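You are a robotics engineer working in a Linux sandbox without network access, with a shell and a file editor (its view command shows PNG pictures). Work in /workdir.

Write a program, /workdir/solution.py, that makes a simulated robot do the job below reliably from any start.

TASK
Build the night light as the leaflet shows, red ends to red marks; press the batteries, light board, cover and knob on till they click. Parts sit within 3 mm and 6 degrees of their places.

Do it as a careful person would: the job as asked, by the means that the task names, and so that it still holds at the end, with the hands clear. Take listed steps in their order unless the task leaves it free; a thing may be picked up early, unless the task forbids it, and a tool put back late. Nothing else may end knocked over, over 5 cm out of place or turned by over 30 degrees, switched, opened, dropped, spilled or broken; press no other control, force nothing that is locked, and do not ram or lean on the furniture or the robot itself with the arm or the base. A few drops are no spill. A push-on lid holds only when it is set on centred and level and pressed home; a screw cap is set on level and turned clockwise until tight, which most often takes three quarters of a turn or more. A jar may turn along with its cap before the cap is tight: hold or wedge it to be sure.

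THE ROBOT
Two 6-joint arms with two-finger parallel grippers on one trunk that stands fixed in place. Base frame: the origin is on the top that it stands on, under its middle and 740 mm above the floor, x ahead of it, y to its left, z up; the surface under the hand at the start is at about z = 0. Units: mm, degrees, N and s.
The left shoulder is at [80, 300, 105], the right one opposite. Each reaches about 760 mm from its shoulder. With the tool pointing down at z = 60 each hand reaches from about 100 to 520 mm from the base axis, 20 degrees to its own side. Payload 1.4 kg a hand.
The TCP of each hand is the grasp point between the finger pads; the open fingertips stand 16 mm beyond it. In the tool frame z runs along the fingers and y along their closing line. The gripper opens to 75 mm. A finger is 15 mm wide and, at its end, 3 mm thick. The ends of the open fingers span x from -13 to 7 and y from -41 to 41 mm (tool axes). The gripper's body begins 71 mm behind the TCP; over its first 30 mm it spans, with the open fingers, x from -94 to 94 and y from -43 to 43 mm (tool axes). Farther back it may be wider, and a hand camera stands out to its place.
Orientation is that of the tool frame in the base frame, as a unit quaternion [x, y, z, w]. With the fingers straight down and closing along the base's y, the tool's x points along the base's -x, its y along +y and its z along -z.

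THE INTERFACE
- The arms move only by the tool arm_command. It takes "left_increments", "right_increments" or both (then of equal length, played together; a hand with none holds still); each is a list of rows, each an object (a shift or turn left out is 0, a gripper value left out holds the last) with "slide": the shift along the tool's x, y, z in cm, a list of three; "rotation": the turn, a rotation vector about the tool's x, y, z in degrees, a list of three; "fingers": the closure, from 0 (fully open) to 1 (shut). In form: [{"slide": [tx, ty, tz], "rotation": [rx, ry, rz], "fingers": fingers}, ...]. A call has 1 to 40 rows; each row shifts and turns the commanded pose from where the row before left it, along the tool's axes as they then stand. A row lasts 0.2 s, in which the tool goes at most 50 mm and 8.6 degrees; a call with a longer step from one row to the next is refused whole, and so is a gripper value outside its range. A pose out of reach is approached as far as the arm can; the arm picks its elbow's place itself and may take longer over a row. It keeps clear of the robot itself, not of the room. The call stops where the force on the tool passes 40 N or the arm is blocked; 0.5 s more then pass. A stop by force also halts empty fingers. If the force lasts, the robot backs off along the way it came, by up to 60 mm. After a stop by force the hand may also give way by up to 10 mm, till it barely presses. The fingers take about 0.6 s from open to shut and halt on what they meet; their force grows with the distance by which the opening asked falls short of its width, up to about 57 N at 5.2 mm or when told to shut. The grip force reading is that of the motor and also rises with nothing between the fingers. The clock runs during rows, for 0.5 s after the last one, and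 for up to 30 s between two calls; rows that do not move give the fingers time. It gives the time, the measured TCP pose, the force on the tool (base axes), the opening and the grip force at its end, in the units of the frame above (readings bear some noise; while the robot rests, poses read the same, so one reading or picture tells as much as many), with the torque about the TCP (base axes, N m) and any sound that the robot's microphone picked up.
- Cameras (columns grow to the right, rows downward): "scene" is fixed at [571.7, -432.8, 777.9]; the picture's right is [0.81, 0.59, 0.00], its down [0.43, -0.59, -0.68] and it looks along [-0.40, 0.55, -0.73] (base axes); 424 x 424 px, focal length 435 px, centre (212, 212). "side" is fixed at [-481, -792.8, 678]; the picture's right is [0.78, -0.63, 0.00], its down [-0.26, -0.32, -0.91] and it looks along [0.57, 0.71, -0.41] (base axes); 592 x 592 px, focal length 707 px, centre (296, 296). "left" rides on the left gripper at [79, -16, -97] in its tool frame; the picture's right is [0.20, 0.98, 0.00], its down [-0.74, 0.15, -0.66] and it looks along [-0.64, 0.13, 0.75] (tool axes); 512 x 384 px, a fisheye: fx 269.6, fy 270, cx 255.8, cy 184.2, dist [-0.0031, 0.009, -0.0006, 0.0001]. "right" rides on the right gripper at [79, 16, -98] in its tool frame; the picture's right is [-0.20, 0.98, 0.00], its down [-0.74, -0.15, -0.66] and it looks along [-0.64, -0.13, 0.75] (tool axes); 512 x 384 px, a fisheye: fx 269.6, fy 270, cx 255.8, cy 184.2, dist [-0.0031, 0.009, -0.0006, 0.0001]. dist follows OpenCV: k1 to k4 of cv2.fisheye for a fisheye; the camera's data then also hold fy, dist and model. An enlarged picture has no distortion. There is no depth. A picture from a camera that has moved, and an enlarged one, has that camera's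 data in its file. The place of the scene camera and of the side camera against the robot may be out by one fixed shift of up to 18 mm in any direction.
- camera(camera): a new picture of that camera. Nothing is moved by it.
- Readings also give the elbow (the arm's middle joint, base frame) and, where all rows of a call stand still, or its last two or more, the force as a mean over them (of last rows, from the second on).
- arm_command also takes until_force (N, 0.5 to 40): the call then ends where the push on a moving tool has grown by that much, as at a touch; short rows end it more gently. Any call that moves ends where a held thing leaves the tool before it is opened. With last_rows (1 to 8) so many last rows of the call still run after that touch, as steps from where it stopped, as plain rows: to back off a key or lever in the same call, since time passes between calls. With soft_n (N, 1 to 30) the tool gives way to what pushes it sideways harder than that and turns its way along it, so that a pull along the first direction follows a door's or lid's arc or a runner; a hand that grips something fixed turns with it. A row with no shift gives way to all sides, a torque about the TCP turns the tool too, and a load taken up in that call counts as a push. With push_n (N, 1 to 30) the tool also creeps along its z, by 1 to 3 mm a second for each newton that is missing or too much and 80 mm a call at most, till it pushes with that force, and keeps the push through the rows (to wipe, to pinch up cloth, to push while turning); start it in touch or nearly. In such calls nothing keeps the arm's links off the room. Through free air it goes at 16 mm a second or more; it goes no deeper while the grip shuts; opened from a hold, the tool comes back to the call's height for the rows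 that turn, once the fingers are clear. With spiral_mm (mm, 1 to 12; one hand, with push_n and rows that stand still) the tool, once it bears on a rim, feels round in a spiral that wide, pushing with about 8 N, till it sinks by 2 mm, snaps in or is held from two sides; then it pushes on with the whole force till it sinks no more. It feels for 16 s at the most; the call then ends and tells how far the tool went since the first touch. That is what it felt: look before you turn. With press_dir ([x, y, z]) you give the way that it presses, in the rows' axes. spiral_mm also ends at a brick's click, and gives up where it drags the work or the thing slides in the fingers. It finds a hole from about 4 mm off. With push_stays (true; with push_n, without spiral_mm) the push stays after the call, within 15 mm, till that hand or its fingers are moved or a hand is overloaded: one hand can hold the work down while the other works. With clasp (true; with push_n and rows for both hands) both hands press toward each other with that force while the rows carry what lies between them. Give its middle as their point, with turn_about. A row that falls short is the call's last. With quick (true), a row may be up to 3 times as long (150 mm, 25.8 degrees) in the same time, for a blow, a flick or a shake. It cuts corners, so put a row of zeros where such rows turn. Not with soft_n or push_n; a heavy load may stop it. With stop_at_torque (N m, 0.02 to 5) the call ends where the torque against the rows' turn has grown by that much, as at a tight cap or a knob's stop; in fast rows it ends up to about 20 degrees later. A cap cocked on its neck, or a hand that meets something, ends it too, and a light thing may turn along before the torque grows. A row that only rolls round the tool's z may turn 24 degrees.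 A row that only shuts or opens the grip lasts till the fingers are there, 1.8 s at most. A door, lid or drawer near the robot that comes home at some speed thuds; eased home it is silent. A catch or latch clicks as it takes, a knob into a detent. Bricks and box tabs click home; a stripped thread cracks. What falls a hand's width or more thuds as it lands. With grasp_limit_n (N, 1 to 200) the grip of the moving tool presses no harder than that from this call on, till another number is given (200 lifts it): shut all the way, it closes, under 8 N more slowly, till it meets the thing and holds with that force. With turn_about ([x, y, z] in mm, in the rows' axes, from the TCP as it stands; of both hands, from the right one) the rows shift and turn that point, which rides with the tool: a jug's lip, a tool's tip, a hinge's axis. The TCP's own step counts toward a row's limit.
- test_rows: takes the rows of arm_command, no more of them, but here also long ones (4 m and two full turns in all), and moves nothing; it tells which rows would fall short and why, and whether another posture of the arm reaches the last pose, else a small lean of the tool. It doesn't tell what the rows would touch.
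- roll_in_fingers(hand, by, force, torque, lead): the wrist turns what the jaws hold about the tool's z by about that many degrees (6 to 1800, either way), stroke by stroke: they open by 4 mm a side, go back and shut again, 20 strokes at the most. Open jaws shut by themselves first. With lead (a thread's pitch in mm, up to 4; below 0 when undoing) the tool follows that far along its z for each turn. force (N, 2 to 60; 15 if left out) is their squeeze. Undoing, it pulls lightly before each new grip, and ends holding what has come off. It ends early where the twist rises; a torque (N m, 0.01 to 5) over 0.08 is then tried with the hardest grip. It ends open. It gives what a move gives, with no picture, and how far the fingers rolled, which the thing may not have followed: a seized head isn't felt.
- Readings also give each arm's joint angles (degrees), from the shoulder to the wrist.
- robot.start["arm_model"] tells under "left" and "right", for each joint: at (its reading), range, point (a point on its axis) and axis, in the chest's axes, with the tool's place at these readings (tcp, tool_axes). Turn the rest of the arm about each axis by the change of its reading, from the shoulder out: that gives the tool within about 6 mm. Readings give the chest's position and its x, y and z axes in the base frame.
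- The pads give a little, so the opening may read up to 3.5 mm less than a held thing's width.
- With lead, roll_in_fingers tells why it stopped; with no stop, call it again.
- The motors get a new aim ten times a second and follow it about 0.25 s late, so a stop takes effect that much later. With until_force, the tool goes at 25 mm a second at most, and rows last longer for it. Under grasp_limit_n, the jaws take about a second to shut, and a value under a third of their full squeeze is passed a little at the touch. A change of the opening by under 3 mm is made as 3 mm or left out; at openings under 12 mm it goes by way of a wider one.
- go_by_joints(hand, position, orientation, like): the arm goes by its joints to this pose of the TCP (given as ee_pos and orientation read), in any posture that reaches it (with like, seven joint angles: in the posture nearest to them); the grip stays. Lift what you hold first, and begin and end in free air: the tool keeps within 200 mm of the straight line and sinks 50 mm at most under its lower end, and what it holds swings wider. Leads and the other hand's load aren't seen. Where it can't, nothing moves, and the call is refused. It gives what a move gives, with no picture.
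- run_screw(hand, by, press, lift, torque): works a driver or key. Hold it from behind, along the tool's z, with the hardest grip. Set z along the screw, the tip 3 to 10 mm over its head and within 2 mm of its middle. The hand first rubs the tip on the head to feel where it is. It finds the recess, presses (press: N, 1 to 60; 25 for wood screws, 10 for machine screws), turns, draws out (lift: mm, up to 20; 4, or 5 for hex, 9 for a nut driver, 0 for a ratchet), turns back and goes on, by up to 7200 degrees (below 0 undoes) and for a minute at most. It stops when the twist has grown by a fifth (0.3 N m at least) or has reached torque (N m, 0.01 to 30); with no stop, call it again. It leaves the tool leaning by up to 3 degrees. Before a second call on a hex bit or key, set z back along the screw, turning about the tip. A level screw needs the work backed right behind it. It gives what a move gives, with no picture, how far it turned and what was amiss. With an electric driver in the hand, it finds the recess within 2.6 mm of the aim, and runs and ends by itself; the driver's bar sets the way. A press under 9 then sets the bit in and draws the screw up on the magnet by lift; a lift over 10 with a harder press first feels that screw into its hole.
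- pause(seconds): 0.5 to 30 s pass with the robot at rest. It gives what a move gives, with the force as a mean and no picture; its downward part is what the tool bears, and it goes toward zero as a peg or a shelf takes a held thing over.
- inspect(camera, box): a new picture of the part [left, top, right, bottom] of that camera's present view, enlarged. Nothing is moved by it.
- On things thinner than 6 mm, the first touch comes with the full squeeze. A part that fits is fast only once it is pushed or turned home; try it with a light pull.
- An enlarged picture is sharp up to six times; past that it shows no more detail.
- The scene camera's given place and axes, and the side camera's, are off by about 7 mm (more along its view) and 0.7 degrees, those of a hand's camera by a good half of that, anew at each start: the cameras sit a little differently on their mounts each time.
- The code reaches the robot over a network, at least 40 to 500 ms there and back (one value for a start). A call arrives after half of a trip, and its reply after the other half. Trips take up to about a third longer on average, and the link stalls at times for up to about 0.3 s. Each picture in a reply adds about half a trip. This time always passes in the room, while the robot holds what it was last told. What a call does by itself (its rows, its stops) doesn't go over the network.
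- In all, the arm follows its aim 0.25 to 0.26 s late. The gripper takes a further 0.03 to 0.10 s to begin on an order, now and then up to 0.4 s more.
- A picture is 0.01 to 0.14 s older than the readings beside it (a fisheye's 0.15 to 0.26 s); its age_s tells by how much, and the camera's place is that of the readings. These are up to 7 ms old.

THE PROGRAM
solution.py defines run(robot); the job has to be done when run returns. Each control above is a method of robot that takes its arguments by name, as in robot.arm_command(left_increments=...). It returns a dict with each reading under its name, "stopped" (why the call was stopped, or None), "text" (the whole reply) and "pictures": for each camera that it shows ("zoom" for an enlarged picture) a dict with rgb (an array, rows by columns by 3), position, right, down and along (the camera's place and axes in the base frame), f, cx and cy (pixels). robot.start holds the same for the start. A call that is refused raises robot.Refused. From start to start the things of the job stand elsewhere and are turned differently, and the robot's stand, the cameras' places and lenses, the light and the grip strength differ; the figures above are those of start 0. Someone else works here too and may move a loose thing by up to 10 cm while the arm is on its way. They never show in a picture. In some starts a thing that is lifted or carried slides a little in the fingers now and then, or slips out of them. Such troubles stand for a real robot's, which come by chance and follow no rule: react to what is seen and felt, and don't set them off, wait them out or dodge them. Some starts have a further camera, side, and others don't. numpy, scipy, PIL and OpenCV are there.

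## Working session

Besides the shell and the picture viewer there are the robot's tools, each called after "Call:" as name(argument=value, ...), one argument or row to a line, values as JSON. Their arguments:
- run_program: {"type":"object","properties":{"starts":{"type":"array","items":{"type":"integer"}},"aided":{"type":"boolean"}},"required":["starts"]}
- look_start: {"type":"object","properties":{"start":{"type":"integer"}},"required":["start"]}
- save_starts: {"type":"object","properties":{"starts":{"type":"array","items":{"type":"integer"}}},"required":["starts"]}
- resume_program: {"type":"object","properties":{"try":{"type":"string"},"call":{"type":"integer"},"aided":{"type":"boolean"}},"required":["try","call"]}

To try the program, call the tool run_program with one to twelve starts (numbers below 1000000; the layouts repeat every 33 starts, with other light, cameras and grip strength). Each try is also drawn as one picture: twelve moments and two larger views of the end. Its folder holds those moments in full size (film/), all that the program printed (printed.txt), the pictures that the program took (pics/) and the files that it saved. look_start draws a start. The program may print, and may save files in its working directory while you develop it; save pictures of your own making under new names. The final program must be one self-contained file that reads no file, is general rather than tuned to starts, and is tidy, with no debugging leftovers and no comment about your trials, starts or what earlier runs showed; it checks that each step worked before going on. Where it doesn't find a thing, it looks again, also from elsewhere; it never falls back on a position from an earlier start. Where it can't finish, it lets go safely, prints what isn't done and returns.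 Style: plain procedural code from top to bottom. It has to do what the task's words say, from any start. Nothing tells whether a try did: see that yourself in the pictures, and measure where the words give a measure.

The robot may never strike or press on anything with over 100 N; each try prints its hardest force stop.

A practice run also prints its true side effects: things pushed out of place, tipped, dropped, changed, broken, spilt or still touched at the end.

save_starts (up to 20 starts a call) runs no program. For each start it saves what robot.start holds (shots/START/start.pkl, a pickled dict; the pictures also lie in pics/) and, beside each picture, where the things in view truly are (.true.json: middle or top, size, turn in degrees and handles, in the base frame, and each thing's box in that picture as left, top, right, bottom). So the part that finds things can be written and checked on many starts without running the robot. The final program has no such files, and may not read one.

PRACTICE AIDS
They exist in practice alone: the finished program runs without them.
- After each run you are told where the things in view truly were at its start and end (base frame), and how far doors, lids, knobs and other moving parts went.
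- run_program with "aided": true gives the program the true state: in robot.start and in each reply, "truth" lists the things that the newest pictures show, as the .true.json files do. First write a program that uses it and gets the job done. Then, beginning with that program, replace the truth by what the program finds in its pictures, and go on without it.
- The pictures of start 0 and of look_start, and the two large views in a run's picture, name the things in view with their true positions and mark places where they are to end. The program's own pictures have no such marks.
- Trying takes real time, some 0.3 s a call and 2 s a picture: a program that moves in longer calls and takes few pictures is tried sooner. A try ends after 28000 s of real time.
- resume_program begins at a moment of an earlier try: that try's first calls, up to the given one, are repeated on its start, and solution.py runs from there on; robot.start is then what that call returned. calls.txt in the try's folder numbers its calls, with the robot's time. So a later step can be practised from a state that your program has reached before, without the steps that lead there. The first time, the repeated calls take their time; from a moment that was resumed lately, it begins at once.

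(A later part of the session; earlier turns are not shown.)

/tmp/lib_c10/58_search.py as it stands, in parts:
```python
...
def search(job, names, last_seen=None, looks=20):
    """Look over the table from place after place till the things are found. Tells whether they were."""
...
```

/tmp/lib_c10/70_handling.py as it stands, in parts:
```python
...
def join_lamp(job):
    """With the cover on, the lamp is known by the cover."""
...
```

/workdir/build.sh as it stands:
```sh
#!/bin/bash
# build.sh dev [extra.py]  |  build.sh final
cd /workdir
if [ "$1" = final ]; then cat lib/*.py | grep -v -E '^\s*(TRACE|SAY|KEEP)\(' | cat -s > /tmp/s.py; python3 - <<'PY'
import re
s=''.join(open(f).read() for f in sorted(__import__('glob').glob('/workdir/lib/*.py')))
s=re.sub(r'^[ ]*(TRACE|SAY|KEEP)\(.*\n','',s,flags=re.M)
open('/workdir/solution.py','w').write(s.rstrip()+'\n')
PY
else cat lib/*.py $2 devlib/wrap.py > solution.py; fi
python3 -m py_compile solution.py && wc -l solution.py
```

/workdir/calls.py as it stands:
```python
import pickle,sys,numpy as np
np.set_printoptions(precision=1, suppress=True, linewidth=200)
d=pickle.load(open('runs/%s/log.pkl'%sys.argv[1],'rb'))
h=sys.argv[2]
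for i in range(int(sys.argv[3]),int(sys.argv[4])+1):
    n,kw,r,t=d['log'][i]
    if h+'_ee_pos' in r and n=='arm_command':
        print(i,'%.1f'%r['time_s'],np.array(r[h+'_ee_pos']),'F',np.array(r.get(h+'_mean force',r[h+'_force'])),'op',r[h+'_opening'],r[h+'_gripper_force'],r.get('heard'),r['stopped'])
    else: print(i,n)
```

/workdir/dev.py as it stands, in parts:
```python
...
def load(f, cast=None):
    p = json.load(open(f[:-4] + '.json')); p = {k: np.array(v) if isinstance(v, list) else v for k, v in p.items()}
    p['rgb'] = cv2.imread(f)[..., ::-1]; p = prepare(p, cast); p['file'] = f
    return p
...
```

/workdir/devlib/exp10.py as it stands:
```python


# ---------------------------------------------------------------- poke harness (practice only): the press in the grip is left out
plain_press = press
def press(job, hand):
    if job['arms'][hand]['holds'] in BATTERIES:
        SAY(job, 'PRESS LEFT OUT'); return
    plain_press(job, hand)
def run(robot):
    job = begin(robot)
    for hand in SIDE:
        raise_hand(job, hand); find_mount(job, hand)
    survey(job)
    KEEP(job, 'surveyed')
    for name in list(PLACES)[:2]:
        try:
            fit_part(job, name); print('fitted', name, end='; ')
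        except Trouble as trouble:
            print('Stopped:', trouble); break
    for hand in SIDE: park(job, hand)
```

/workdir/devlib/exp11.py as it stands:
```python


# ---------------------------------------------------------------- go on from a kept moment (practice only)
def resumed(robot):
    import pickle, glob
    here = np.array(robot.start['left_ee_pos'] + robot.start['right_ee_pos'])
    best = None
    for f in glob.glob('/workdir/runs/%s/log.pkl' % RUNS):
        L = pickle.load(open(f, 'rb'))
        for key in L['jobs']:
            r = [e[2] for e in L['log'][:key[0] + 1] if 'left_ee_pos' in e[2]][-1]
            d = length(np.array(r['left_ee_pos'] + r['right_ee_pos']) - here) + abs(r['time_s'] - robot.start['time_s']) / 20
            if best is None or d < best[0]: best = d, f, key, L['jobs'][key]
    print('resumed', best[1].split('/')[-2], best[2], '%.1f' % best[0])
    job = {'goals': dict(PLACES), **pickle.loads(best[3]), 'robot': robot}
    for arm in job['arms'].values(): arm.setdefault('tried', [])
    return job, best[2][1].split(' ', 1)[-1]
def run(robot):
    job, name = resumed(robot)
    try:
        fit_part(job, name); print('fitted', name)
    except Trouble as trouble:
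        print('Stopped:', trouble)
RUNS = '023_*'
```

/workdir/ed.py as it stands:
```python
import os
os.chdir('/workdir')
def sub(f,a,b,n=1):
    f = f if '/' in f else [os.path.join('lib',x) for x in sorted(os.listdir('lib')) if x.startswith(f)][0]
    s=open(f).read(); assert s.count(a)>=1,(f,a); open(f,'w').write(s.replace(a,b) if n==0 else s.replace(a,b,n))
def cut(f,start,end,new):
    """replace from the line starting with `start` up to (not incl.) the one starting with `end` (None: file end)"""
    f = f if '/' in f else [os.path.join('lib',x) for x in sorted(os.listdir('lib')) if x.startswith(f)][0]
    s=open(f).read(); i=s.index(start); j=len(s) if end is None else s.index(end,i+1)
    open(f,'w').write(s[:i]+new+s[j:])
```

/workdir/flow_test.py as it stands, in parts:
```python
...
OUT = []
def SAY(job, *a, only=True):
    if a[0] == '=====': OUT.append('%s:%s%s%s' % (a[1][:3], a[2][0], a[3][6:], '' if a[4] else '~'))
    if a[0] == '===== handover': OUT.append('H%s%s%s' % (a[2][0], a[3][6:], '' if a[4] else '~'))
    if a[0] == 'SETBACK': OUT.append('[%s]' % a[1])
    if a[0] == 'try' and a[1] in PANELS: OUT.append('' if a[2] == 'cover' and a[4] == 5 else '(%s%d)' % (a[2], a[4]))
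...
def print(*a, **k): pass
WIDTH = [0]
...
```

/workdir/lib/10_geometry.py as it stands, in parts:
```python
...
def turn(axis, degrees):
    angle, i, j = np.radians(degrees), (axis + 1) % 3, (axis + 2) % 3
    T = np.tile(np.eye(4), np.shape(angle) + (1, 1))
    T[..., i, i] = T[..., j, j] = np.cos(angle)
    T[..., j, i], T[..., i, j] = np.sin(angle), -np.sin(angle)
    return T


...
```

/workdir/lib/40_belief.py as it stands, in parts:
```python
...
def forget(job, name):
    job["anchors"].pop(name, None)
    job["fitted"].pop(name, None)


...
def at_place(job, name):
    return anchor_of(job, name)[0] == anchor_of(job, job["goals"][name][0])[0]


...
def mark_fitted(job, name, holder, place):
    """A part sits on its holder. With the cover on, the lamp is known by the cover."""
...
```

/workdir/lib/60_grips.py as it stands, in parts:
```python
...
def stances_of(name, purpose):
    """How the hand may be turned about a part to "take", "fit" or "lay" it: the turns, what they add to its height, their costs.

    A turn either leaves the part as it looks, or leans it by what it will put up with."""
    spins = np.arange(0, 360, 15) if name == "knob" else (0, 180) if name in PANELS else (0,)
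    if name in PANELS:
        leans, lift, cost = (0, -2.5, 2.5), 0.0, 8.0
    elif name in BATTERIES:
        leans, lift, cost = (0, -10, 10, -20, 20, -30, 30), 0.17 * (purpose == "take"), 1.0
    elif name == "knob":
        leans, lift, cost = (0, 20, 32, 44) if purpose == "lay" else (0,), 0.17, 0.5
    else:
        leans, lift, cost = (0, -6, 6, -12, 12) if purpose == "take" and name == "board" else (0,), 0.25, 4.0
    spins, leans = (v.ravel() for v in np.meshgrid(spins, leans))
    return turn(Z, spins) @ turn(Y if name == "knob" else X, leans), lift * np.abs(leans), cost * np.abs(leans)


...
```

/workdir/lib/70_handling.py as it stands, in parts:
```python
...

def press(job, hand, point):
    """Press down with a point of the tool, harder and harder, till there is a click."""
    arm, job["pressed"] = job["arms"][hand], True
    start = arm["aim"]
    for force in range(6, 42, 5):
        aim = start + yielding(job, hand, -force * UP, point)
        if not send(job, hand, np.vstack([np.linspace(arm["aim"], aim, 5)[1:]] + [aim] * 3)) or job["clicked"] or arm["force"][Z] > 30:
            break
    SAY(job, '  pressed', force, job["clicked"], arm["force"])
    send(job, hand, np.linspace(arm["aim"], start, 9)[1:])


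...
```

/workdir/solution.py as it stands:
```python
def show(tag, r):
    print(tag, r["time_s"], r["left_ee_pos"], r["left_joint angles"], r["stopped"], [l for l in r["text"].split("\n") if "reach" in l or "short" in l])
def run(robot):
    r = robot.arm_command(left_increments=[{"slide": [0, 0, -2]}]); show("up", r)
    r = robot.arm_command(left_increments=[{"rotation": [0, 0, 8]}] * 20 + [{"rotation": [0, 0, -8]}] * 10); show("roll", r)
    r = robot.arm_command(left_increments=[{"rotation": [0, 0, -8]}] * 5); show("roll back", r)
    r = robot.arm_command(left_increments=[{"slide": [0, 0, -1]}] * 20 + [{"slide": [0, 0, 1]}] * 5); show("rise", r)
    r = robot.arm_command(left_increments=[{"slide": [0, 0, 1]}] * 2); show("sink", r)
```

```bash
cd /workdir && cat > t.py <<'E'
from ed import *
sub('devlib/exp10.py','def press(job, hand):','def press(job, hand, point):')
sub('devlib/exp10.py',"SAY(job, 'PRESS LEFT OUT'); return","SAY(job, 'PRESS LEFT OUT'); job['pressed'] = True; return")
sub('devlib/exp10.py','plain_press(job, hand)','plain_press(job, hand, point)')
sub('devlib/exp11.py',"job = {'goals': dict(PLACES), ","job = {'goals': dict(PLACES), 'clicked': False, 'pressed': False, ")
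sub('devlib/exp11.py',"RUNS = '023_*'","RUNS = '032_*'")
E
python t.py; cat flow_test.py; ./build.sh dev devlib/exp11.py
```

```text
"""Runs fit_part with a kinematic stand-in for the robot. flow_test.py MODE SEED starts..   MODE = all | flat | lean"""
exec(open('/workdir/lib.py').read())
from multiprocessing import Pool
OUT = []
def SAY(job, *a, only=True):
    if a[0] == '=====': OUT.append('%s:%s%s%s' % (a[1][:3], a[2][0], a[3][6:], '' if a[4] else '~'))
    if a[0] == '===== handover': OUT.append('H%s%s%s' % (a[2][0], a[3][6:], '' if a[4] else '~'))
    if a[0] == 'SETBACK': OUT.append('[%s]' % a[1])
    if a[0] == 'try' and a[1] in PANELS: OUT.append('' if a[2] == 'cover' and a[4] == 5 else '(%s%d)' % (a[2], a[4]))
_print = print
def print(*a, **k): pass
WIDTH = [0]
def send(job, hand, joints, opening=None, **options):
    arm = job['arms'][hand]; arm['aim'] = np.array(joints[-1]); arm['q'] = arm['aim'] - 0.17 * np.clip((arm['aim'] - arm['q']) / 0.25, -1, 1)
    if opening is not None: arm['opening'] = opening or WIDTH[0]
real_grasp = grasp
def grasp(job, name, pick): WIDTH[0] = pick['grip']['width']; real_grasp(job, name, pick)
def observe(job, hand, name): job['doubt'][:] = 0; return True
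def observe_held(*a): pass
def press(job, hand): job['clicks'] += 1
class Fake: Refused = ZeroDivisionError
def make_job(s, seed):
    rng = np.random.default_rng(seed * 100 + s); st = pickle.load(open(f'shots/{s}/start.pkl', 'rb')); L = layout(s)
    job = {'robot': Fake, 'clicks': 0, 'last seen': {}, 'random': rng, 'anchors': {}, 'fitted': dict(RACKED), 'goals': dict(PLACES), 'state': np.zeros(44 + 6 * len(MODELS)), 'doubt': np.zeros((44 + 6 * len(MODELS),) * 2), 'arms': {}}
    for h in SIDE:
        p = st['pictures'].get(h) or pickle.load(open('shots/0/start.pkl', 'rb'))['pictures'][h]; lens = prepare(p)
        m = inv(read_pose(st if h in st['pictures'] else pickle.load(open('shots/0/start.pkl', 'rb')), h)) @ lens['camera']
        job['arms'][h] = {'q': PARKED[h] * 1.0, 'aim': PARKED[h] * 1.0, 'holds': None, 'tried': [], 'opening': 75, 'droop': np.zeros(6), 'force': 0, 'lens': lens, 'mount': m}
        if seed: job['state'][ARM_PART[h][:6]] = rng.normal(0, 1, 6) * [1.5, 1.5, 1.5, 2.5, 2.5, 2.5]
    for n, T in L.items():
        if n not in PANELS: job['anchors'][n] = T
    for n in ['leaflet', *MARKS]:
        if n not in L: job['anchors'][n] = shift(1200, 0, 0)
    job['known ground'] = np.vstack([[T[:2, 3] for h in SIDE for T in (FOOT[h], FOOT[h] @ shift(-70, -30 * SIDE[h]))], [st[h + '_ee_pos'][:2] for h in SIDE], [T[:2, 3] for n, T in L.items()]])
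    return job
def sim(a):
    mode, seed, s = a
    job = make_job(s, seed); OUT.clear(); t = time.time(); rng = job['random']
    names = list(PLACES)
    if mode != 'all':
        k = 5 + rng.integers(4)
        for n in names[:k]:
            forget(job, n); job['fitted'][n] = PLACES[n]
            if n == 'cover': join_lamp(job)
        name = names[k]; names = [name]; R = thing_pose(job, 'rack')
        for _ in range(200):
            if mode == 'flat': T = R @ shift(rng.normal(0, 50), RACKED[name][1][1, 3] + rng.normal(0, 60), 2) @ turn(Z, rng.normal(0, 25)) @ turn(X, rng.choice([-90, 90]))
            else: T = R @ shift(rng.normal(0, 30), RACKED[name][1][1, 3] + rng.normal(0, 30), rng.choice([2, 8])) @ turn(Z, rng.normal(0, 15)) @ turn(X, rng.uniform(-65, 65))
            forget(job, name); room = surroundings(job, 'left'); P = apply(T, np.vstack([load_balls(name, np.eye(4))[:, :3]]))
            free = np.maximum.reduceat(P @ room['planes'][:, :3].T + room['planes'][:, 3], room['first'], axis=1).min()
            if mode == 'flat' and free < 0 and rng.random() < 0.2:
                T = shift(z=19) @ T; free = np.maximum.reduceat((P + (0, 0, 19.2)) @ room['planes'][:, :3].T + room['planes'][:, 3], room['first'], axis=1).min()
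            if free > 0: break
        expect(job, name, T, spread(0, 0)); OUT.append('d=%d z=%d tilt=%d' % (min(length(T[:2, 3] - FOOT[h][:2, 3]) for h in SIDE), T[2, 3], np.degrees(np.arcsin(abs(T[2, 1])))))
    try:
        for name in names: fit_part(job, name)
    except Trouble as e: OUT.append('**' + str(e))
    _print('%2d' % s, ' '.join(o for o in OUT if o)[:260], '%.0fs' % (time.time() - t), flush=True)
if __name__ == '__main__':
    with Pool(2) as p: p.map(sim, [(sys.argv[1], int(sys.argv[2]), s) for s in ([int(a) for a in sys.argv[3:]] or range(33))], 1)
2275 solution.py
```

Call:
resume_program(
  try="032_start66",
  call=53,
  aided=true,
)

```text
start 66: the program ran to its end; ended at 161 s after 25 calls; force stops 0; side effects: none; picture: runs/034_start66/film.png
truly, at the start (base frame, mm): lamp base middle [151.0, 56.0, 27.0], turned -4.0 degrees; wave panel middle [187.0, -81.0, 31.0], turned -106.0 degrees; hill panel middle [231.0, -93.0, 43.0], turned -106.0 degrees; mountain panel middle [275.0, -106.0, 56.0], turned -106.0 degrees; sun panel middle [318.0, -118.0, 70.0], turned -106.0 degrees; battery middle [368.0, 323.0, 7.0], turned -68.0 degrees; battery middle [228.0, 531.0, 7.0], turned -123.0 degrees; light board middle [171.0, 288.0, 8.0], turned 144.0 degrees; slotted cover middle [390.0, 78.0, 22.0], turned -78.0 degrees; dimmer knob middle [297.0, 187.0, 9.0], turned -89.0 degrees; battery rest middle [260.0, 430.0, 7.0], turned 0.0 degrees; panel rack middle [253.0, -99.0, 10.0], turned -106.0 degrees; leaflet middle [591.0, 16.0, 133.0], turned -87.0 degrees
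truly, at the end (base frame, mm): lamp base middle [151.0, 56.0, 27.0], turned -4.0 degrees; wave panel middle [187.0, -81.0, 31.0], turned -106.0 degrees; hill panel middle [231.0, -93.0, 43.0], turned -106.0 degrees; mountain panel middle [275.0, -106.0, 56.0], turned -106.0 degrees; sun panel middle [318.0, -118.0, 70.0], turned -106.0 degrees; battery middle [109.0, 30.0, 28.0], turned -4.0 degrees; battery middle [228.0, 531.0, 7.0], turned -123.0 degrees; light board middle [171.0, 288.0, 8.0], turned 144.0 degrees; slotted cover middle [390.0, 78.0, 22.0], turned -78.0 degrees; dimmer knob middle [297.0, 187.0, 9.0], turned -89.0 degrees; panel rack middle [253.0, -99.0, 10.0], turned -106.0 degrees; battery rest middle [260.0, 430.0, 7.0], turned 0.0 degrees
resumed 032_start66 (53, 'pick first battery') 0.3
fitted first battery
calls 25 cpu 3
```

Call:
resume_program(
  try="032_start70",
  call=66,
  aided=true,
)

```text
start 70: the program ran to its end; ended at 154 s after 0 calls; force stops 0; side effects: none; picture: runs/035_start70/film.png
truly, at the start (base frame, mm): lamp base middle [196.0, 72.0, 27.0], turned 158.0 degrees; wave panel middle [184.0, -224.0, 31.0], turned -64.0 degrees; hill panel middle [225.0, -203.0, 43.0], turned -64.0 degrees; mountain panel middle [267.0, -183.0, 56.0], turned -64.0 degrees; sun panel middle [307.0, -163.0, 70.0], turned -64.0 degrees; battery middle [502.0, 328.0, 7.0], turned 163.0 degrees; battery middle [404.0, 334.0, 7.0], turned 54.0 degrees; light board middle [379.0, 565.0, 8.0], turned 49.0 degrees; slotted cover middle [275.0, 244.0, 22.0], turned -175.0 degrees; dimmer knob middle [334.0, -6.0, 9.0], turned 108.0 degrees; panel rack middle [246.0, -193.0, 10.0], turned -64.0 degrees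; battery rest middle [260.0, 430.0, 7.0], turned 0.0 degrees; leaflet middle [573.0, 43.0, 133.0], turned -96.0 degrees
truly, at the end (base frame, mm): lamp base middle [196.0, 72.0, 27.0], turned 158.0 degrees; wave panel middle [184.0, -224.0, 31.0], turned -64.0 degrees; hill panel middle [225.0, -203.0, 43.0], turned -64.0 degrees; mountain panel middle [267.0, -183.0, 56.0], turned -64.0 degrees; sun panel middle [307.0, -163.0, 70.0], turned -64.0 degrees; battery middle [502.0, 328.0, 7.0], turned 163.0 degrees; battery middle [404.0, 334.0, 7.0], turned 54.0 degrees; light board middle [379.0, 565.0, 8.0], turned 49.0 degrees; slotted cover middle [275.0, 244.0, 22.0], turned -175.0 degrees; dimmer knob middle [334.0, -6.0, 9.0], turned 108.0 degrees; panel rack middle [246.0, -193.0, 10.0], turned -64.0 degrees; leaflet middle [573.0, 43.0, 133.0], turned -96.0 degrees
resumed 032_start70 (66, 'surveyed') 0.3
Traceback (most recent call last):
  File "solution.py", line 2270, in run
    real_run(r)
    ~~~~~~~~^^^
  File "solution.py", line 2210, in run
    fit_part(job, name); print('fitted', name)
    ~~~~~~~~^^^^^^^^^^^
  File "solution.py", line 2096, in fit_part
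    if at_place(job, name):
       ~~~~~~~~^^^^^^^^^^^
  File "solution.py", line 721, in at_place
    return anchor_of(job, name)[0] == anchor_of(job, job["goals"][name][0])[0]
                                                     ~~~~~~~~~~~~^^^^^^
KeyError: 'surveyed'
calls 0 cpu 0
```

```bash
cd /workdir && cat runs/034_start66/said.txt | cut -c1-200; cat > t.py <<'E'
from ed import *
sub('devlib/exp11.py',"    return job, best[2][1].split(' ', 1)[-1]","    return job, next(n for n in PLACES if not at_place(job, n))")
sub('flow_test.py',"def press(job, hand): job['clicks'] += 1","def press(job, hand, point): job['clicked'] = True")
sub('flow_test.py',"'clicks': 0, ","'clicked': False, 'pressed': False, ")
sub('flow_test.py',"""            forget(job, n); job['fitted'][n] = PLACES[n]
            if n == 'cover': join_lamp(job)
""","""            mark_fitted(job, n, *PLACES[n])
""")
sub('flow_test.py',"""    if opening is not None: arm['opening'] = opening or WIDTH[0]
""","""    if opening is not None: arm['opening'] = opening or WIDTH[0]
    return True
""")
E
python t.py; ./build.sh dev devlib/exp11.py
```

```text
[0 115s] ===== first battery left score 128 True out [0. 0. 1.] pitch 5
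[2 120s]   #1 observe first battery share 1.00 n 52 odd 2 moved [ 1.5  0.  -1.9 -0.   0.4  0.1]
[4 124s] closed first battery 12.7 [-0.3  2.9 -0.9 -0.6 -0.6 -0.1]
[6 126s]   #2 held first battery share 0.98 n 53 odd -1 moved [ 1.3  0.2 -0.3  0.1  0.7  0.1]
[8 134s]   #3 observe base share 0.88 n 274 odd 7 moved [-0.7  1.3 -0.1  1.1  2.6 -0.3]
[10 139s]   #4 observe base share 0.96 n 292 odd 6 moved [ 3.8  3.  -2.8  1.5  0.1 -0.8]
[12 141s]   #5 observe base share 0.97 n 360 odd 1 moved [ 0.8  0.6 -0.3  0.2  0.1 -0.1]
[13 141s]   #6 held first battery share 0.98 n 79 odd -1 moved [-0.2  0.1  0.3  0.  -0.1  0.1]
[15 144s]   #7 observe base share 0.95 n 354 odd 0 moved [-0.1 -0.   0.1  0.2  0.1  0.1]
[17 147s] try first battery base (0, 0) 0
[18 149s] down first battery [-0.3 -0.2  4.3 -0.2 -0.  -0.1] [-0.1  1.5  2.6]
[20 153s]   pressed 11 True [-0.8 -0.3  7.6]
[25 161s]   #8 observe first battery share 0.86 n 98 odd 1 moved [-0.4  0.1 -0.6 -0.1 -0.3  0.1]
2275 solution.pyTraceback (most recent call last):
  File "/workdir/t.py", line 3, in <module>
    sub('flow_test.py',"def press(job, hand): job['clicks'] += 1","def press(job, hand, point): job['clicked'] = True")
    ~~~^^^^^^^^^^^^^^^^^^^^^^^^^^^^^^^^^^^^^^^^^^^^^^^^^^^^^^^^^^^^^^^^^^^^^^^^^^^^^^^^^^^^^^^^^^^^^^^^^^^^^^^^^^^^^^^^
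  File "/workdir/ed.py", line 4, in sub
    f = f if '/' in f else [os.path.join('lib',x) for x in sorted(os.listdir('lib')) if x.startswith(f)][0]
                           ~~~~~~~~~~~~~~~~~~~~~~~~~~~~~~~~~~~~~~~~~~~~~~~~~~~~~~~~~~~~~~~~~~~~~~~~~~~~~^^^
IndexError: list index out of range
```

Call:
resume_program(
  try="032_start70",
  call=66,
  aided=true,
)

```text
start 70: the program ran to its end; ended at 237 s after 43 calls; force stops 0; side effects: none; picture: runs/036_start70/film.png
truly, at the start (base frame, mm): lamp base middle [196.0, 72.0, 27.0], turned 158.0 degrees; wave panel middle [184.0, -224.0, 31.0], turned -64.0 degrees; hill panel middle [225.0, -203.0, 43.0], turned -64.0 degrees; mountain panel middle [267.0, -183.0, 56.0], turned -64.0 degrees; sun panel middle [307.0, -163.0, 70.0], turned -64.0 degrees; battery middle [502.0, 328.0, 7.0], turned 163.0 degrees; battery middle [404.0, 334.0, 7.0], turned 54.0 degrees; light board middle [379.0, 565.0, 8.0], turned 49.0 degrees; slotted cover middle [275.0, 244.0, 22.0], turned -175.0 degrees; dimmer knob middle [334.0, -6.0, 9.0], turned 108.0 degrees; panel rack middle [246.0, -193.0, 10.0], turned -64.0 degrees; battery rest middle [260.0, 430.0, 7.0], turned 0.0 degrees; leaflet middle [573.0, 43.0, 133.0], turned -96.0 degrees
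truly, at the end (base frame, mm): lamp base middle [196.0, 72.0, 27.0], turned 158.0 degrees; wave panel middle [184.0, -224.0, 31.0], turned -64.0 degrees; hill panel middle [225.0, -203.0, 43.0], turned -64.0 degrees; mountain panel middle [267.0, -183.0, 56.0], turned -64.0 degrees; sun panel middle [307.0, -163.0, 70.0], turned -64.0 degrees; battery middle [502.0, 328.0, 7.0], turned 163.0 degrees; battery middle [243.0, 83.0, 27.0], turned 158.0 degrees; light board middle [379.0, 565.0, 8.0], turned 49.0 degrees; slotted cover middle [275.0, 244.0, 22.0], turned -175.0 degrees; dimmer knob middle [334.0, -6.0, 9.0], turned 108.0 degrees; panel rack middle [246.0, -193.0, 10.0], turned -64.0 degrees; leaflet middle [573.0, 43.0, 133.0], turned -96.0 degrees; battery rest middle [260.0, 430.0, 7.0], turned 0.0 degrees
resumed 032_start70 (66, 'surveyed') 0.3
Trying again: the first battery slipped out of the fingers
fitted first battery
calls 43 cpu 5
```

```bash
cd /workdir && cat runs/036_start70/said.txt | cut -c1-200; python calls.py 036_start70 left 3 30; sed -i "s/sub('flow_test.py'/sub('.\/flow_test.py'/; /exp11/d" t.py; python t.py
```

```text
[0 153s] ===== first battery left score 85 True out [0. 0. 1.] pitch 15
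[2 161s]   #1 observe first battery share 1.00 n 95 odd 1 moved [-0.3  1.6 -5.9 -0.   0.5 -0.1]
[4 168s]   #2 observe first battery share 0.95 n 101 odd 6 moved [-2.6  0.5 -0.1  0.3 -2.  -0.5]
[8 175s]     unsettled [ 0.2  1.   0.7 -0.2  0.  -0. ]
[9 176s] closed first battery 11.8 [-0.2  0.2  0.6  0.  -0.1  0.1]
[11 179s]   #3 held first battery share 0.84 n 72 odd -1 moved [ 0.2 -0.2 -2.8  0.  -1.8 -0.9]
[12 184s]   STOPPED stopped in row 16 (left hand): the held thing left the tool; the commanded pose is now the measured one 0.0
[12 184s] SETBACK the first battery slipped out of the fingers
[14 187s]   mark first battery [405.4 296.3] 0.68
[15 187s]   #4 found 0.84 True first battery share 0.73 n 74 odd 2 moved [ 1.2 -2.6 -3.1 -0.   0.6 -6.8]
[15 187s] ===== first battery left score 126 True out [0. 0. 1.] pitch 20
[17 194s]   #5 observe first battery share 0.86 n 95 odd 3 moved [-1.5 -0.8 -1.7  0.6 -1.1  0.9]
[19 196s]   #6 observe first battery share 0.79 n 122 odd 2 moved [-0.6  0.3 -0.7  0.6 -0.3  0.1]
[23 203s]     unsettled [ 0.9  0.5 -0.7 -0.   0.1 -0.1]
[24 204s] closed first battery 12.6 [ 0.   0.3 -0.4  0.1  0.2  0.2]
[26 207s]   #7 held first battery share 0.81 n 86 odd -1 moved [ 0.6 -0.   0.  -0.2  0.1  0.3]
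[28 213s]   #8 observe base share 0.93 n 397 odd 2 moved [-1.5  0.1  0.1  0.1  0.6  0.2]
[30 215s]   #9 observe base share 0.94 n 407 odd 0 moved [ 0.1 -0.   0.1  0.1  0.2  0. ]
[31 215s]   #10 held first battery share 0.70 n 74 odd -1 moved [ 0.1  0.   0.   0.4 -0.1  0.1]
[33 218s]   #11 observe base share 0.92 n 397 odd 1 moved [-0.3 -0.4  0.  -0.  -0.   0.1]
[35 222s] try first battery base (0, 0) 0
[36 224s] down first battery [-1.3  0.7  4.1  0.1  0.3  0.2] [0.3 0.  3.3]
[38 228s]   pressed 11 True [-0.1  0.4  7.9]
[43 236s]   #12 observe first battery share 0.78 n 87 odd 1 moved [-0.4  0.1 -1.4  0.2 -0.4  0.3]
3 167.7 [409.2 332.3  62.7] F [0.4 0.6 1.4] op 28.0 0.1 None None
4 inspect
5 170.7 [406.3 328.4  25.5] F [-1.4  0.2  2.7] op 27.8 0.0 None None
6 172.1 [406.2 329.4  25.6] F [-0.9  0.   1.3] op 27.8 0.0 None None
7 173.5 [406.2 329.2  25.6] F [-2.3  0.6  1. ] op 27.8 0.0 None None
8 174.9 [406.3 329.1  25.6] F [ 1.4 -0.9  2.6] op 27.8 0.1 None None
9 176.5 [407.  329.1  25.2] F [ 0.5 -0.2  1.1] op 11.8 57.4 None None
10 179.0 [409.8 328.9  58. ] F [ 0.3  0.2 -1.6] op 11.8 56.9 None None
11 inspect
12 183.8 [354.3 222.5  99.8] F [0.  0.3 0.6] op 0.0 43.7 None stopped in row 16 (left hand): the held thing left the tool; the commanded pose is now the measured one
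13 187.0 [255.6 150.  176.3] F [-0.1 -0.5 -0.5] op 0.0 43.7 None None
14 camera
15 inspect
16 194.0 [397.6 293.   59.7] F [ 0.8 -0.7  0.2] op 28.0 0.0 None None
17 inspect
18 195.7 [396.2 291.3  56.4] F [-0.7  0.3  0.2] op 28.0 0.1 None None
19 inspect
20 198.7 [398.  290.8  18. ] F [-0.2  0.1  0.9] op 28.0 0.1 None None
21 200.1 [395.7 292.   16.6] F [ 1.3 -0.  -0.5] op 28.0 0.1 None None
22 201.4 [395.9 290.6  17.2] F [-0.2 -0.  -0.8] op 28.0 0.1 None None
23 202.7 [396.1 291.4  17.2] F [-0.2 -0.3 -0.1] op 28.0 0.0 None None
24 204.3 [396.2 291.5  17.2] F [ 0.1 -0.2  0. ] op 12.6 56.7 None None
25 206.8 [397.5 290.9  53.2] F [-0.7  0.2 -1.4] op 12.6 57.0 None None
26 inspect
27 213.0 [243.7  81.6  81.4] F [ 1.  -0.8 -0.3] op 12.6 56.7 None None
28 inspect
29 214.9 [241.7  84.2  77.3] F [ 1.4 -1.4  0.8] op 12.6 56.8 None None
30 inspect
```

```bash
cd /workdir && cat > t.py <<'E'
import pickle,glob,re,numpy as np
from scipy.spatial.transform import Rotation
out=[]
for f in sorted(glob.glob('runs/01[568]*/said.txt')+glob.glob('runs/03[126]*/said.txt')):
    lines=open(f).read().split('\n'); d=None
    for j,l in enumerate(lines):
        m=re.match(r'\[(\d+) \d+s\] closed (\w+ battery) ([\d.]+) \[(.*)\]',l)
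        if not m: continue
        d=d or pickle.load(open(f.replace('said.txt','log.pkl'),'rb'))
        i=int(m[1]); n,kw,r,t=d['log'][i]
        h='left' if 'left_increments' in kw else 'right'
        R=Rotation.from_quat(r[h+'_orientation']).as_matrix()
        nxt=[x for x in lines[j+1:j+40]]
        end=next((k for k,x in enumerate(nxt) if '=====' in x),len(nxt))
        slip=any('slipped' in x for x in nxt[:end]); held=next((x for x in nxt[:end] if ' held ' in x),'')
        mv=re.search(r'moved \[(.*)\]',held)
        out.append((float(m[3]),f.split('/')[1],round(np.degrees(np.arcsin(R[2,1]))),round(np.degrees(np.arcsin(R[2,0]))),slip,mv[1].split()[2] if mv else None, m[4].split()[:3]))
out.sort()
print(len(out))
for o in out[:16]: print(o)
print([o for o in out[16:] if o[4] or abs(o[2])>12])
import collections
print(collections.Counter(round(float(o[5])) for o in out if o[5]))
E
python t.py
```

```text
95
(11.6, '032_start70', -31, 14, True, '-2.5', ['-0.5', '0.5', '1.3'])
(11.8, '036_start70', -31, 14, True, '-2.8', ['-0.2', '0.2', '0.6'])
(12.2, '015_start48', -18, -41, False, '-2.5', ['1.', '1.1', '-0.1'])
(12.2, '032_start60', 31, -18, False, '-1.4', ['0.6', '-0.8', '0.9'])
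(12.2, '032_start66', -2, 4, True, '0.5', ['0.6', '-0.8', '1.3'])
(12.5, '015_start34', -18, -15, False, '-0.1', ['0.1', '0.6', '0.8'])
(12.5, '016_start36', -6, -17, False, '-0.4', ['-0.', '0.7', '-0.2'])
(12.5, '016_start36', -3, -14, False, '-0.7', ['-0.9', '-0.3', '-0.7'])
(12.5, '016_start36', -1, -29, False, '-0.5', ['0.1', '-0.8', '-1.7'])
(12.5, '016_start46', 3, -15, False, '0.2', ['1.6', '0.4', '0.3'])
(12.5, '018_start53', -2, -25, False, '0.5', ['0.5', '-0.3', '-0.7'])
(12.5, '018_start58', -32, -10, False, '-2.4', ['0.1', '1.7', '0.1'])
(12.5, '032_start66', -1, -27, False, '0.4', ['-0.1', '0.1', '-0.4'])
(12.6, '015_start48', 3, -18, False, '0.3', ['-0.9', '-0.2', '0.'])
(12.6, '016_start37', -32, 15, False, '0.5', ['-1.2', '1.3', '-0.2'])
(12.6, '016_start37', -9, -18, False, '-0.1', ['0.2', '0.', '0.5'])
[(12.6, '016_start41', -29, 0, False, '-1.9', ['0.5', '0.2', '0.1']), (12.6, '032_start63', -32, -1, False, '-2.7', ['0.4', '1.5', '1.']), (12.6, '032_start65', -21, 4, False, '-1.1', ['-0.4', '-0.4', '0.2']), (12.7, '016_start43', 2, 1, True, '1.2', ['0.9', '0.2', '0.5']), (12.7, '018_start51', -2, -19, True, None, ['-0.1', '-0.2', '-0.8']), (12.7, '032_start61', -14, 0, False, '0.7', ['0.1', '-0.7', '0.6']), (12.7, '032_start67', -18, -15, False, '-1.1', ['0.1', '1.3', '0.8']), (12.8, '018_start52', -19, 11, False, '-1.7', ['-0.8', '1.3', '0.7']), (12.9, '015_start48', 1, -7, True, None, ['0.3', '-1.2', '1.']), (13.1, '016_start46', -14, 15, False, '-0.7', ['-0.2', '-0.4', '0.2'])]
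Counter({0: 43, 1: 23, -1: 12, -2: 7, 2: 6, -3: 2})
```

```bash
cd /workdir && cat > t.py <<'E'
from ed import *
sub('60','''    return turn(Z, spins) @ turn(Y if name == "knob" else X, leans), lift * np.abs(leans), cost * np.abs(leans)
''','''    lifts = lift * np.abs(leans)
    shallow = (lifts > 4) & (purpose == "take")
    return turn(Z, spins) @ turn(Y if name == "knob" else X, leans), lifts, cost * np.abs(leans) + 100 * shallow
''')
E
python t.py; ./build.sh dev devlib/exp10.py
```

```text
2273 solution.py
```

Call:
run_program(
  starts=[0,2,4,15,66,70],
  aided=true,
)

```text
start 0: the program ran to its end; ended at 304 s after 148 calls; force stops 0; side effects: none; picture: runs/037_start0/film.png
truly, at the start (base frame, mm): lamp base middle [151.0, 56.0, 27.0], turned -4.0 degrees; wave panel middle [187.0, -81.0, 31.0], turned -106.0 degrees; hill panel middle [231.0, -93.0, 43.0], turned -106.0 degrees; mountain panel middle [275.0, -106.0, 56.0], turned -106.0 degrees; sun panel middle [318.0, -118.0, 70.0], turned -106.0 degrees; battery middle [368.0, 323.0, 7.0], turned -68.0 degrees; battery middle [228.0, 531.0, 7.0], turned -123.0 degrees; light board middle [171.0, 288.0, 8.0], turned 144.0 degrees; slotted cover middle [390.0, 78.0, 22.0], turned -78.0 degrees; dimmer knob middle [297.0, 187.0, 9.0], turned -89.0 degrees; battery rest middle [260.0, 430.0, 7.0], turned 0.0 degrees; panel rack middle [253.0, -99.0, 10.0], turned -106.0 degrees; leaflet middle [591.0, 16.0, 133.0], turned -87.0 degrees
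truly, at the end (base frame, mm): lamp base middle [151.0, 56.0, 27.0], turned -4.0 degrees; wave panel middle [187.0, -81.0, 31.0], turned -106.0 degrees; hill panel middle [231.0, -93.0, 43.0], turned -106.0 degrees; mountain panel middle [275.0, -106.0, 56.0], turned -106.0 degrees; sun panel middle [318.0, -118.0, 70.0], turned -106.0 degrees; battery middle [109.0, 30.0, 27.0], turned -4.0 degrees; battery middle [189.0, 25.0, 27.0], turned -3.0 degrees; light board middle [171.0, 288.0, 8.0], turned 144.0 degrees; slotted cover middle [390.0, 78.0, 22.0], turned -78.0 degrees; dimmer knob middle [297.0, 187.0, 9.0], turned -89.0 degrees; battery rest middle [260.0, 430.0, 7.0], turned 0.0 degrees; panel rack middle [253.0, -99.0, 10.0], turned -106.0 degrees
Trying again: the first battery has not clicked
fitted first battery; Trying again: the second battery is not where it was
Trying again: the second battery has not clicked
fitted second battery; calls 148 cpu 27

start 2: the program ran to its end; ended at 256 s after 122 calls; force stops 0; side effects: none; picture: runs/037_start2/film.png
truly, at the start (base frame, mm): lamp base middle [181.0, 212.0, 27.0], turned -97.0 degrees; wave panel middle [119.0, 11.0, 31.0], turned -81.0 degrees; hill panel middle [164.0, 18.0, 43.0], turned -81.0 degrees; mountain panel middle [210.0, 25.0, 56.0], turned -81.0 degrees; sun panel middle [254.0, 31.0, 70.0], turned -81.0 degrees; battery middle [113.0, 442.0, 7.0], turned 166.0 degrees; battery middle [95.0, 543.0, 7.0], turned -24.0 degrees; light board middle [480.0, 538.0, 8.0], turned -28.0 degrees; slotted cover middle [351.0, 318.0, 22.0], turned -83.0 degrees; dimmer knob middle [270.0, 755.0, 9.0], turned 109.0 degrees; leaflet middle [585.0,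 206.0, 133.0], turned -91.0 degrees; panel rack middle [187.0, 21.0, 10.0], turned -81.0 degrees; battery rest middle [260.0, 630.0, 7.0], turned 0.0 degrees
truly, at the end (base frame, mm): lamp base middle [181.0, 212.0, 27.0], turned -96.0 degrees; wave panel middle [119.0, 11.0, 31.0], turned -81.0 degrees; hill panel middle [164.0, 18.0, 43.0], turned -81.0 degrees; mountain panel middle [210.0, 25.0, 56.0], turned -81.0 degrees; sun panel middle [254.0, 31.0, 70.0], turned -81.0 degrees; battery middle [158.0, 255.0, 27.0], turned -97.0 degrees; battery middle [149.0, 175.0, 27.0], turned -96.0 degrees; light board middle [480.0, 538.0, 8.0], turned -28.0 degrees; slotted cover middle [351.0, 318.0, 22.0], turned -83.0 degrees; dimmer knob middle [270.0, 755.0, 9.0], turned 109.0 degrees; leaflet middle [585.0, 206.0, 133.0], turned -91.0 degrees; panel rack middle [187.0, 21.0, 10.0], turned -81.0 degrees; battery rest middle [260.0, 630.0, 7.0], turned 0.0 degrees
Trying again: the first battery has not clicked
fitted first battery; Trying again: the second battery has not clicked
fitted second battery; calls 122 cpu 34

start 4: the program ran to its end; ended at 264 s after 137 calls; force stops 0; side effects: none; picture: runs/037_start4/film.png
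truly, at the start (base frame, mm): lamp base middle [196.0, 72.0, 27.0], turned 158.0 degrees; wave panel middle [184.0, -224.0, 31.0], turned -64.0 degrees; hill panel middle [225.0, -203.0, 43.0], turned -64.0 degrees; mountain panel middle [267.0, -183.0, 56.0], turned -64.0 degrees; sun panel middle [307.0, -163.0, 70.0], turned -64.0 degrees; battery middle [502.0, 328.0, 7.0], turned 163.0 degrees; battery middle [404.0, 334.0, 7.0], turned 54.0 degrees; light board middle [379.0, 565.0, 8.0], turned 49.0 degrees; slotted cover middle [275.0, 244.0, 22.0], turned -175.0 degrees; dimmer knob middle [334.0, -6.0, 9.0], turned 108.0 degrees; panel rack middle [246.0, -193.0, 10.0], turned -64.0 degrees; battery rest middle [260.0, 430.0, 7.0], turned 0.0 degrees; leaflet middle [573.0, 43.0, 133.0], turned -96.0 degrees
truly, at the end (base frame, mm): lamp base middle [196.0, 72.0, 27.0], turned 157.0 degrees; wave panel middle [184.0, -224.0, 31.0], turned -64.0 degrees; hill panel middle [225.0, -203.0, 43.0], turned -64.0 degrees; mountain panel middle [267.0, -183.0, 56.0], turned -64.0 degrees; sun panel middle [307.0, -163.0, 70.0], turned -64.0 degrees; battery middle [244.0, 82.0, 27.0], turned 158.0 degrees; battery middle [170.0, 113.0, 27.0], turned 158.0 degrees; light board middle [379.0, 565.0, 8.0], turned 49.0 degrees; slotted cover middle [275.0, 244.0, 22.0], turned -175.0 degrees; dimmer knob middle [334.0, -6.0, 9.0], turned 108.0 degrees; battery rest middle [260.0, 430.0, 7.0], turned 0.0 degrees; panel rack middle [246.0, -193.0, 10.0], turned -64.0 degrees
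Trying again: the first battery has not clicked
fitted first battery; Trying again: the second battery has not clicked
fitted second battery; calls 137 cpu 35

start 15: the program ran to its end; ended at 238 s after 147 calls; force stops 0; side effects: none; picture: runs/037_start15/film.png
truly, at the start (base frame, mm): lamp base middle [438.0, 168.0, 27.0], turned 120.0 degrees; wave panel middle [189.0, 1.0, 31.0], turned -110.0 degrees; hill panel middle [232.0, -14.0, 43.0], turned -110.0 degrees; mountain panel middle [275.0, -30.0, 56.0], turned -110.0 degrees; sun panel middle [317.0, -45.0, 70.0], turned -110.0 degrees; battery middle [721.0, 329.0, 7.0], turned -170.0 degrees; battery middle [529.0, 324.0, 7.0], turned 156.0 degrees; light board middle [646.0, 245.0, 8.0], turned 105.0 degrees; slotted cover middle [393.0, 430.0, 22.0], turned -63.0 degrees; dimmer knob middle [510.0, 278.0, 9.0], turned 151.0 degrees; panel rack middle [254.0, -22.0, 10.0], turned -110.0 degrees; leaflet middle [549.0, -101.0, 133.0], turned -136.0 degrees; battery rest middle [629.0, 474.0, 7.0], turned -45.0 degrees
truly, at the end (base frame, mm): lamp base middle [438.0, 168.0, 27.0], turned 121.0 degrees; wave panel middle [189.0, 1.0, 31.0], turned -110.0 degrees; hill panel middle [232.0, -14.0, 43.0], turned -110.0 degrees; mountain panel middle [275.0, -30.0, 56.0], turned -110.0 degrees; sun panel middle [317.0, -45.0, 70.0], turned -110.0 degrees; battery middle [442.0, 217.0, 27.0], turned 120.0 degrees; battery middle [482.0, 148.0, 27.0], turned 121.0 degrees; light board middle [646.0, 245.0, 8.0], turned 105.0 degrees; slotted cover middle [393.0, 430.0, 22.0], turned -63.0 degrees; dimmer knob middle [510.0, 278.0, 9.0], turned 151.0 degrees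; panel rack middle [254.0, -22.0, 10.0], turned -110.0 degrees
Trying again: the first battery has not clicked
fitted first battery; Trying again: the second battery has not clicked
fitted second battery; calls 147 cpu 23

start 66: the program ran to its end; ended at 281 s after 130 calls; force stops 0; side effects: none; picture: runs/037_start66/film.png
truly, at the start (base frame, mm): lamp base middle [151.0, 56.0, 27.0], turned -4.0 degrees; wave panel middle [187.0, -81.0, 31.0], turned -106.0 degrees; hill panel middle [231.0, -93.0, 43.0], turned -106.0 degrees; mountain panel middle [275.0, -106.0, 56.0], turned -106.0 degrees; sun panel middle [318.0, -118.0, 70.0], turned -106.0 degrees; battery middle [368.0, 323.0, 7.0], turned -68.0 degrees; battery middle [228.0, 531.0, 7.0], turned -123.0 degrees; light board middle [171.0, 288.0, 8.0], turned 144.0 degrees; slotted cover middle [390.0, 78.0, 22.0], turned -78.0 degrees; dimmer knob middle [297.0, 187.0, 9.0], turned -89.0 degrees; battery rest middle [260.0, 430.0, 7.0], turned 0.0 degrees; panel rack middle [253.0, -99.0, 10.0], turned -106.0 degrees; leaflet middle [591.0, 16.0, 133.0], turned -87.0 degrees
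truly, at the end (base frame, mm): lamp base middle [152.0, 56.0, 27.0], turned -3.0 degrees; wave panel middle [187.0, -81.0, 31.0], turned -106.0 degrees; hill panel middle [231.0, -93.0, 43.0], turned -106.0 degrees; mountain panel middle [275.0, -106.0, 56.0], turned -106.0 degrees; sun panel middle [318.0, -118.0, 70.0], turned -106.0 degrees; battery middle [110.0, 30.0, 27.0], turned -3.0 degrees; battery middle [190.0, 25.0, 27.0], turned -4.0 degrees; light board middle [171.0, 288.0, 8.0], turned 144.0 degrees; slotted cover middle [390.0, 78.0, 22.0], turned -78.0 degrees; dimmer knob middle [297.0, 187.0, 9.0], turned -89.0 degrees; battery rest middle [260.0, 430.0, 7.0], turned 0.0 degrees; panel rack middle [253.0, -99.0, 10.0], turned -106.0 degrees
Trying again: the first battery has not clicked
fitted first battery; Trying again: the second battery has not clicked
fitted second battery; calls 130 cpu 30

start 70: the program ran to its end; ended at 267 s after 132 calls; force stops 0; side effects: none; picture: runs/037_start70/film.png
truly, at the start (base frame, mm): lamp base middle [196.0, 72.0, 27.0], turned 158.0 degrees; wave panel middle [184.0, -224.0, 31.0], turned -64.0 degrees; hill panel middle [225.0, -203.0, 43.0], turned -64.0 degrees; mountain panel middle [267.0, -183.0, 56.0], turned -64.0 degrees; sun panel middle [307.0, -163.0, 70.0], turned -64.0 degrees; battery middle [502.0, 328.0, 7.0], turned 163.0 degrees; battery middle [404.0, 334.0, 7.0], turned 54.0 degrees; light board middle [379.0, 565.0, 8.0], turned 49.0 degrees; slotted cover middle [275.0, 244.0, 22.0], turned -175.0 degrees; dimmer knob middle [334.0, -6.0, 9.0], turned 108.0 degrees; panel rack middle [246.0, -193.0, 10.0], turned -64.0 degrees; battery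 rest middle [260.0, 430.0, 7.0], turned 0.0 degrees; leaflet middle [573.0, 43.0, 133.0], turned -96.0 degrees
truly, at the end (base frame, mm): lamp base middle [196.0, 72.0, 27.0], turned 158.0 degrees; wave panel middle [184.0, -224.0, 31.0], turned -64.0 degrees; hill panel middle [225.0, -203.0, 43.0], turned -64.0 degrees; mountain panel middle [267.0, -183.0, 56.0], turned -64.0 degrees; sun panel middle [307.0, -163.0, 70.0], turned -64.0 degrees; battery middle [169.0, 113.0, 27.0], turned 158.0 degrees; battery middle [243.0, 83.0, 27.0], turned 158.0 degrees; light board middle [379.0, 565.0, 8.0], turned 49.0 degrees; slotted cover middle [275.0, 244.0, 22.0], turned -175.0 degrees; dimmer knob middle [334.0, -6.0, 9.0], turned 108.0 degrees; battery rest middle [260.0, 430.0, 7.0], turned 0.0 degrees; panel rack middle [246.0, -193.0, 10.0], turned -64.0 degrees
Trying again: the first battery has not clicked
fitted first battery; Trying again: the second battery has not clicked
fitted second battery; calls 132 cpu 27
```

```bash
cd /workdir && grep -h "poke\|  pressed\|STOPPED" runs/037_*/said.txt | cut -c1-150; ./build.sh dev
```

```text
[81 160s] ===== poke first battery right score 73 [0. 0. 0.]
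[98 197s]   pressed 11 True [-0.5 -0.2 10.5]
[132 266s] ===== poke second battery left score 73 [0. 0. 0.]
[144 293s]   pressed 11 True [-0.2 -0.1 11.2]
[71 110s] ===== poke first battery left score 58 [ 10.5  -6.  119.6]
[81 126s]   pressed 11 True [-2.2  0.1  7.8]
[130 207s] ===== poke second battery left score 63 [ 0.  0. 30.]
[143 228s]   pressed 6 True [ 0.4 -0.2  6.5]
[76 161s] ===== poke first battery left score 63 [  -0.   -0. -120.]
[85 181s]   pressed 11 True [-1. -0. 12.]
[110 228s] ===== poke second battery left score 63 [  -0.   -0. -150.]
[118 246s]   pressed 6 True [ 0.3 -1.1  7. ]
[77 142s] ===== poke first battery right score 73 [0. 0. 0.]
[92 173s]   pressed 11 True [-0.8 -0.7  9.7]
[119 228s] ===== poke second battery left score 73 [  -0.   -0. -180.]
[133 255s]   pressed 16 True [-0.4 -0.4 15.4]
[79 170s] ===== poke first battery right score 73 [0. 0. 0.]
[91 196s]   pressed 11 True [ 0.2  1.3 11.7]
[118 251s] ===== poke second battery left score 73 [0. 0. 0.]
[126 271s]   pressed 11 True [-0.1 -0.3  8.9]
[76 142s] ===== poke first battery right score 73 [0. 0. 0.]
[91 174s]   pressed 11 True [-0.5 -0.6 11.3]
[118 231s] ===== poke second battery right score 70 [  -0.   -0. -180.]
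[128 256s]   pressed 11 True [-0.  -0.  11.1]
2253 solution.py
```

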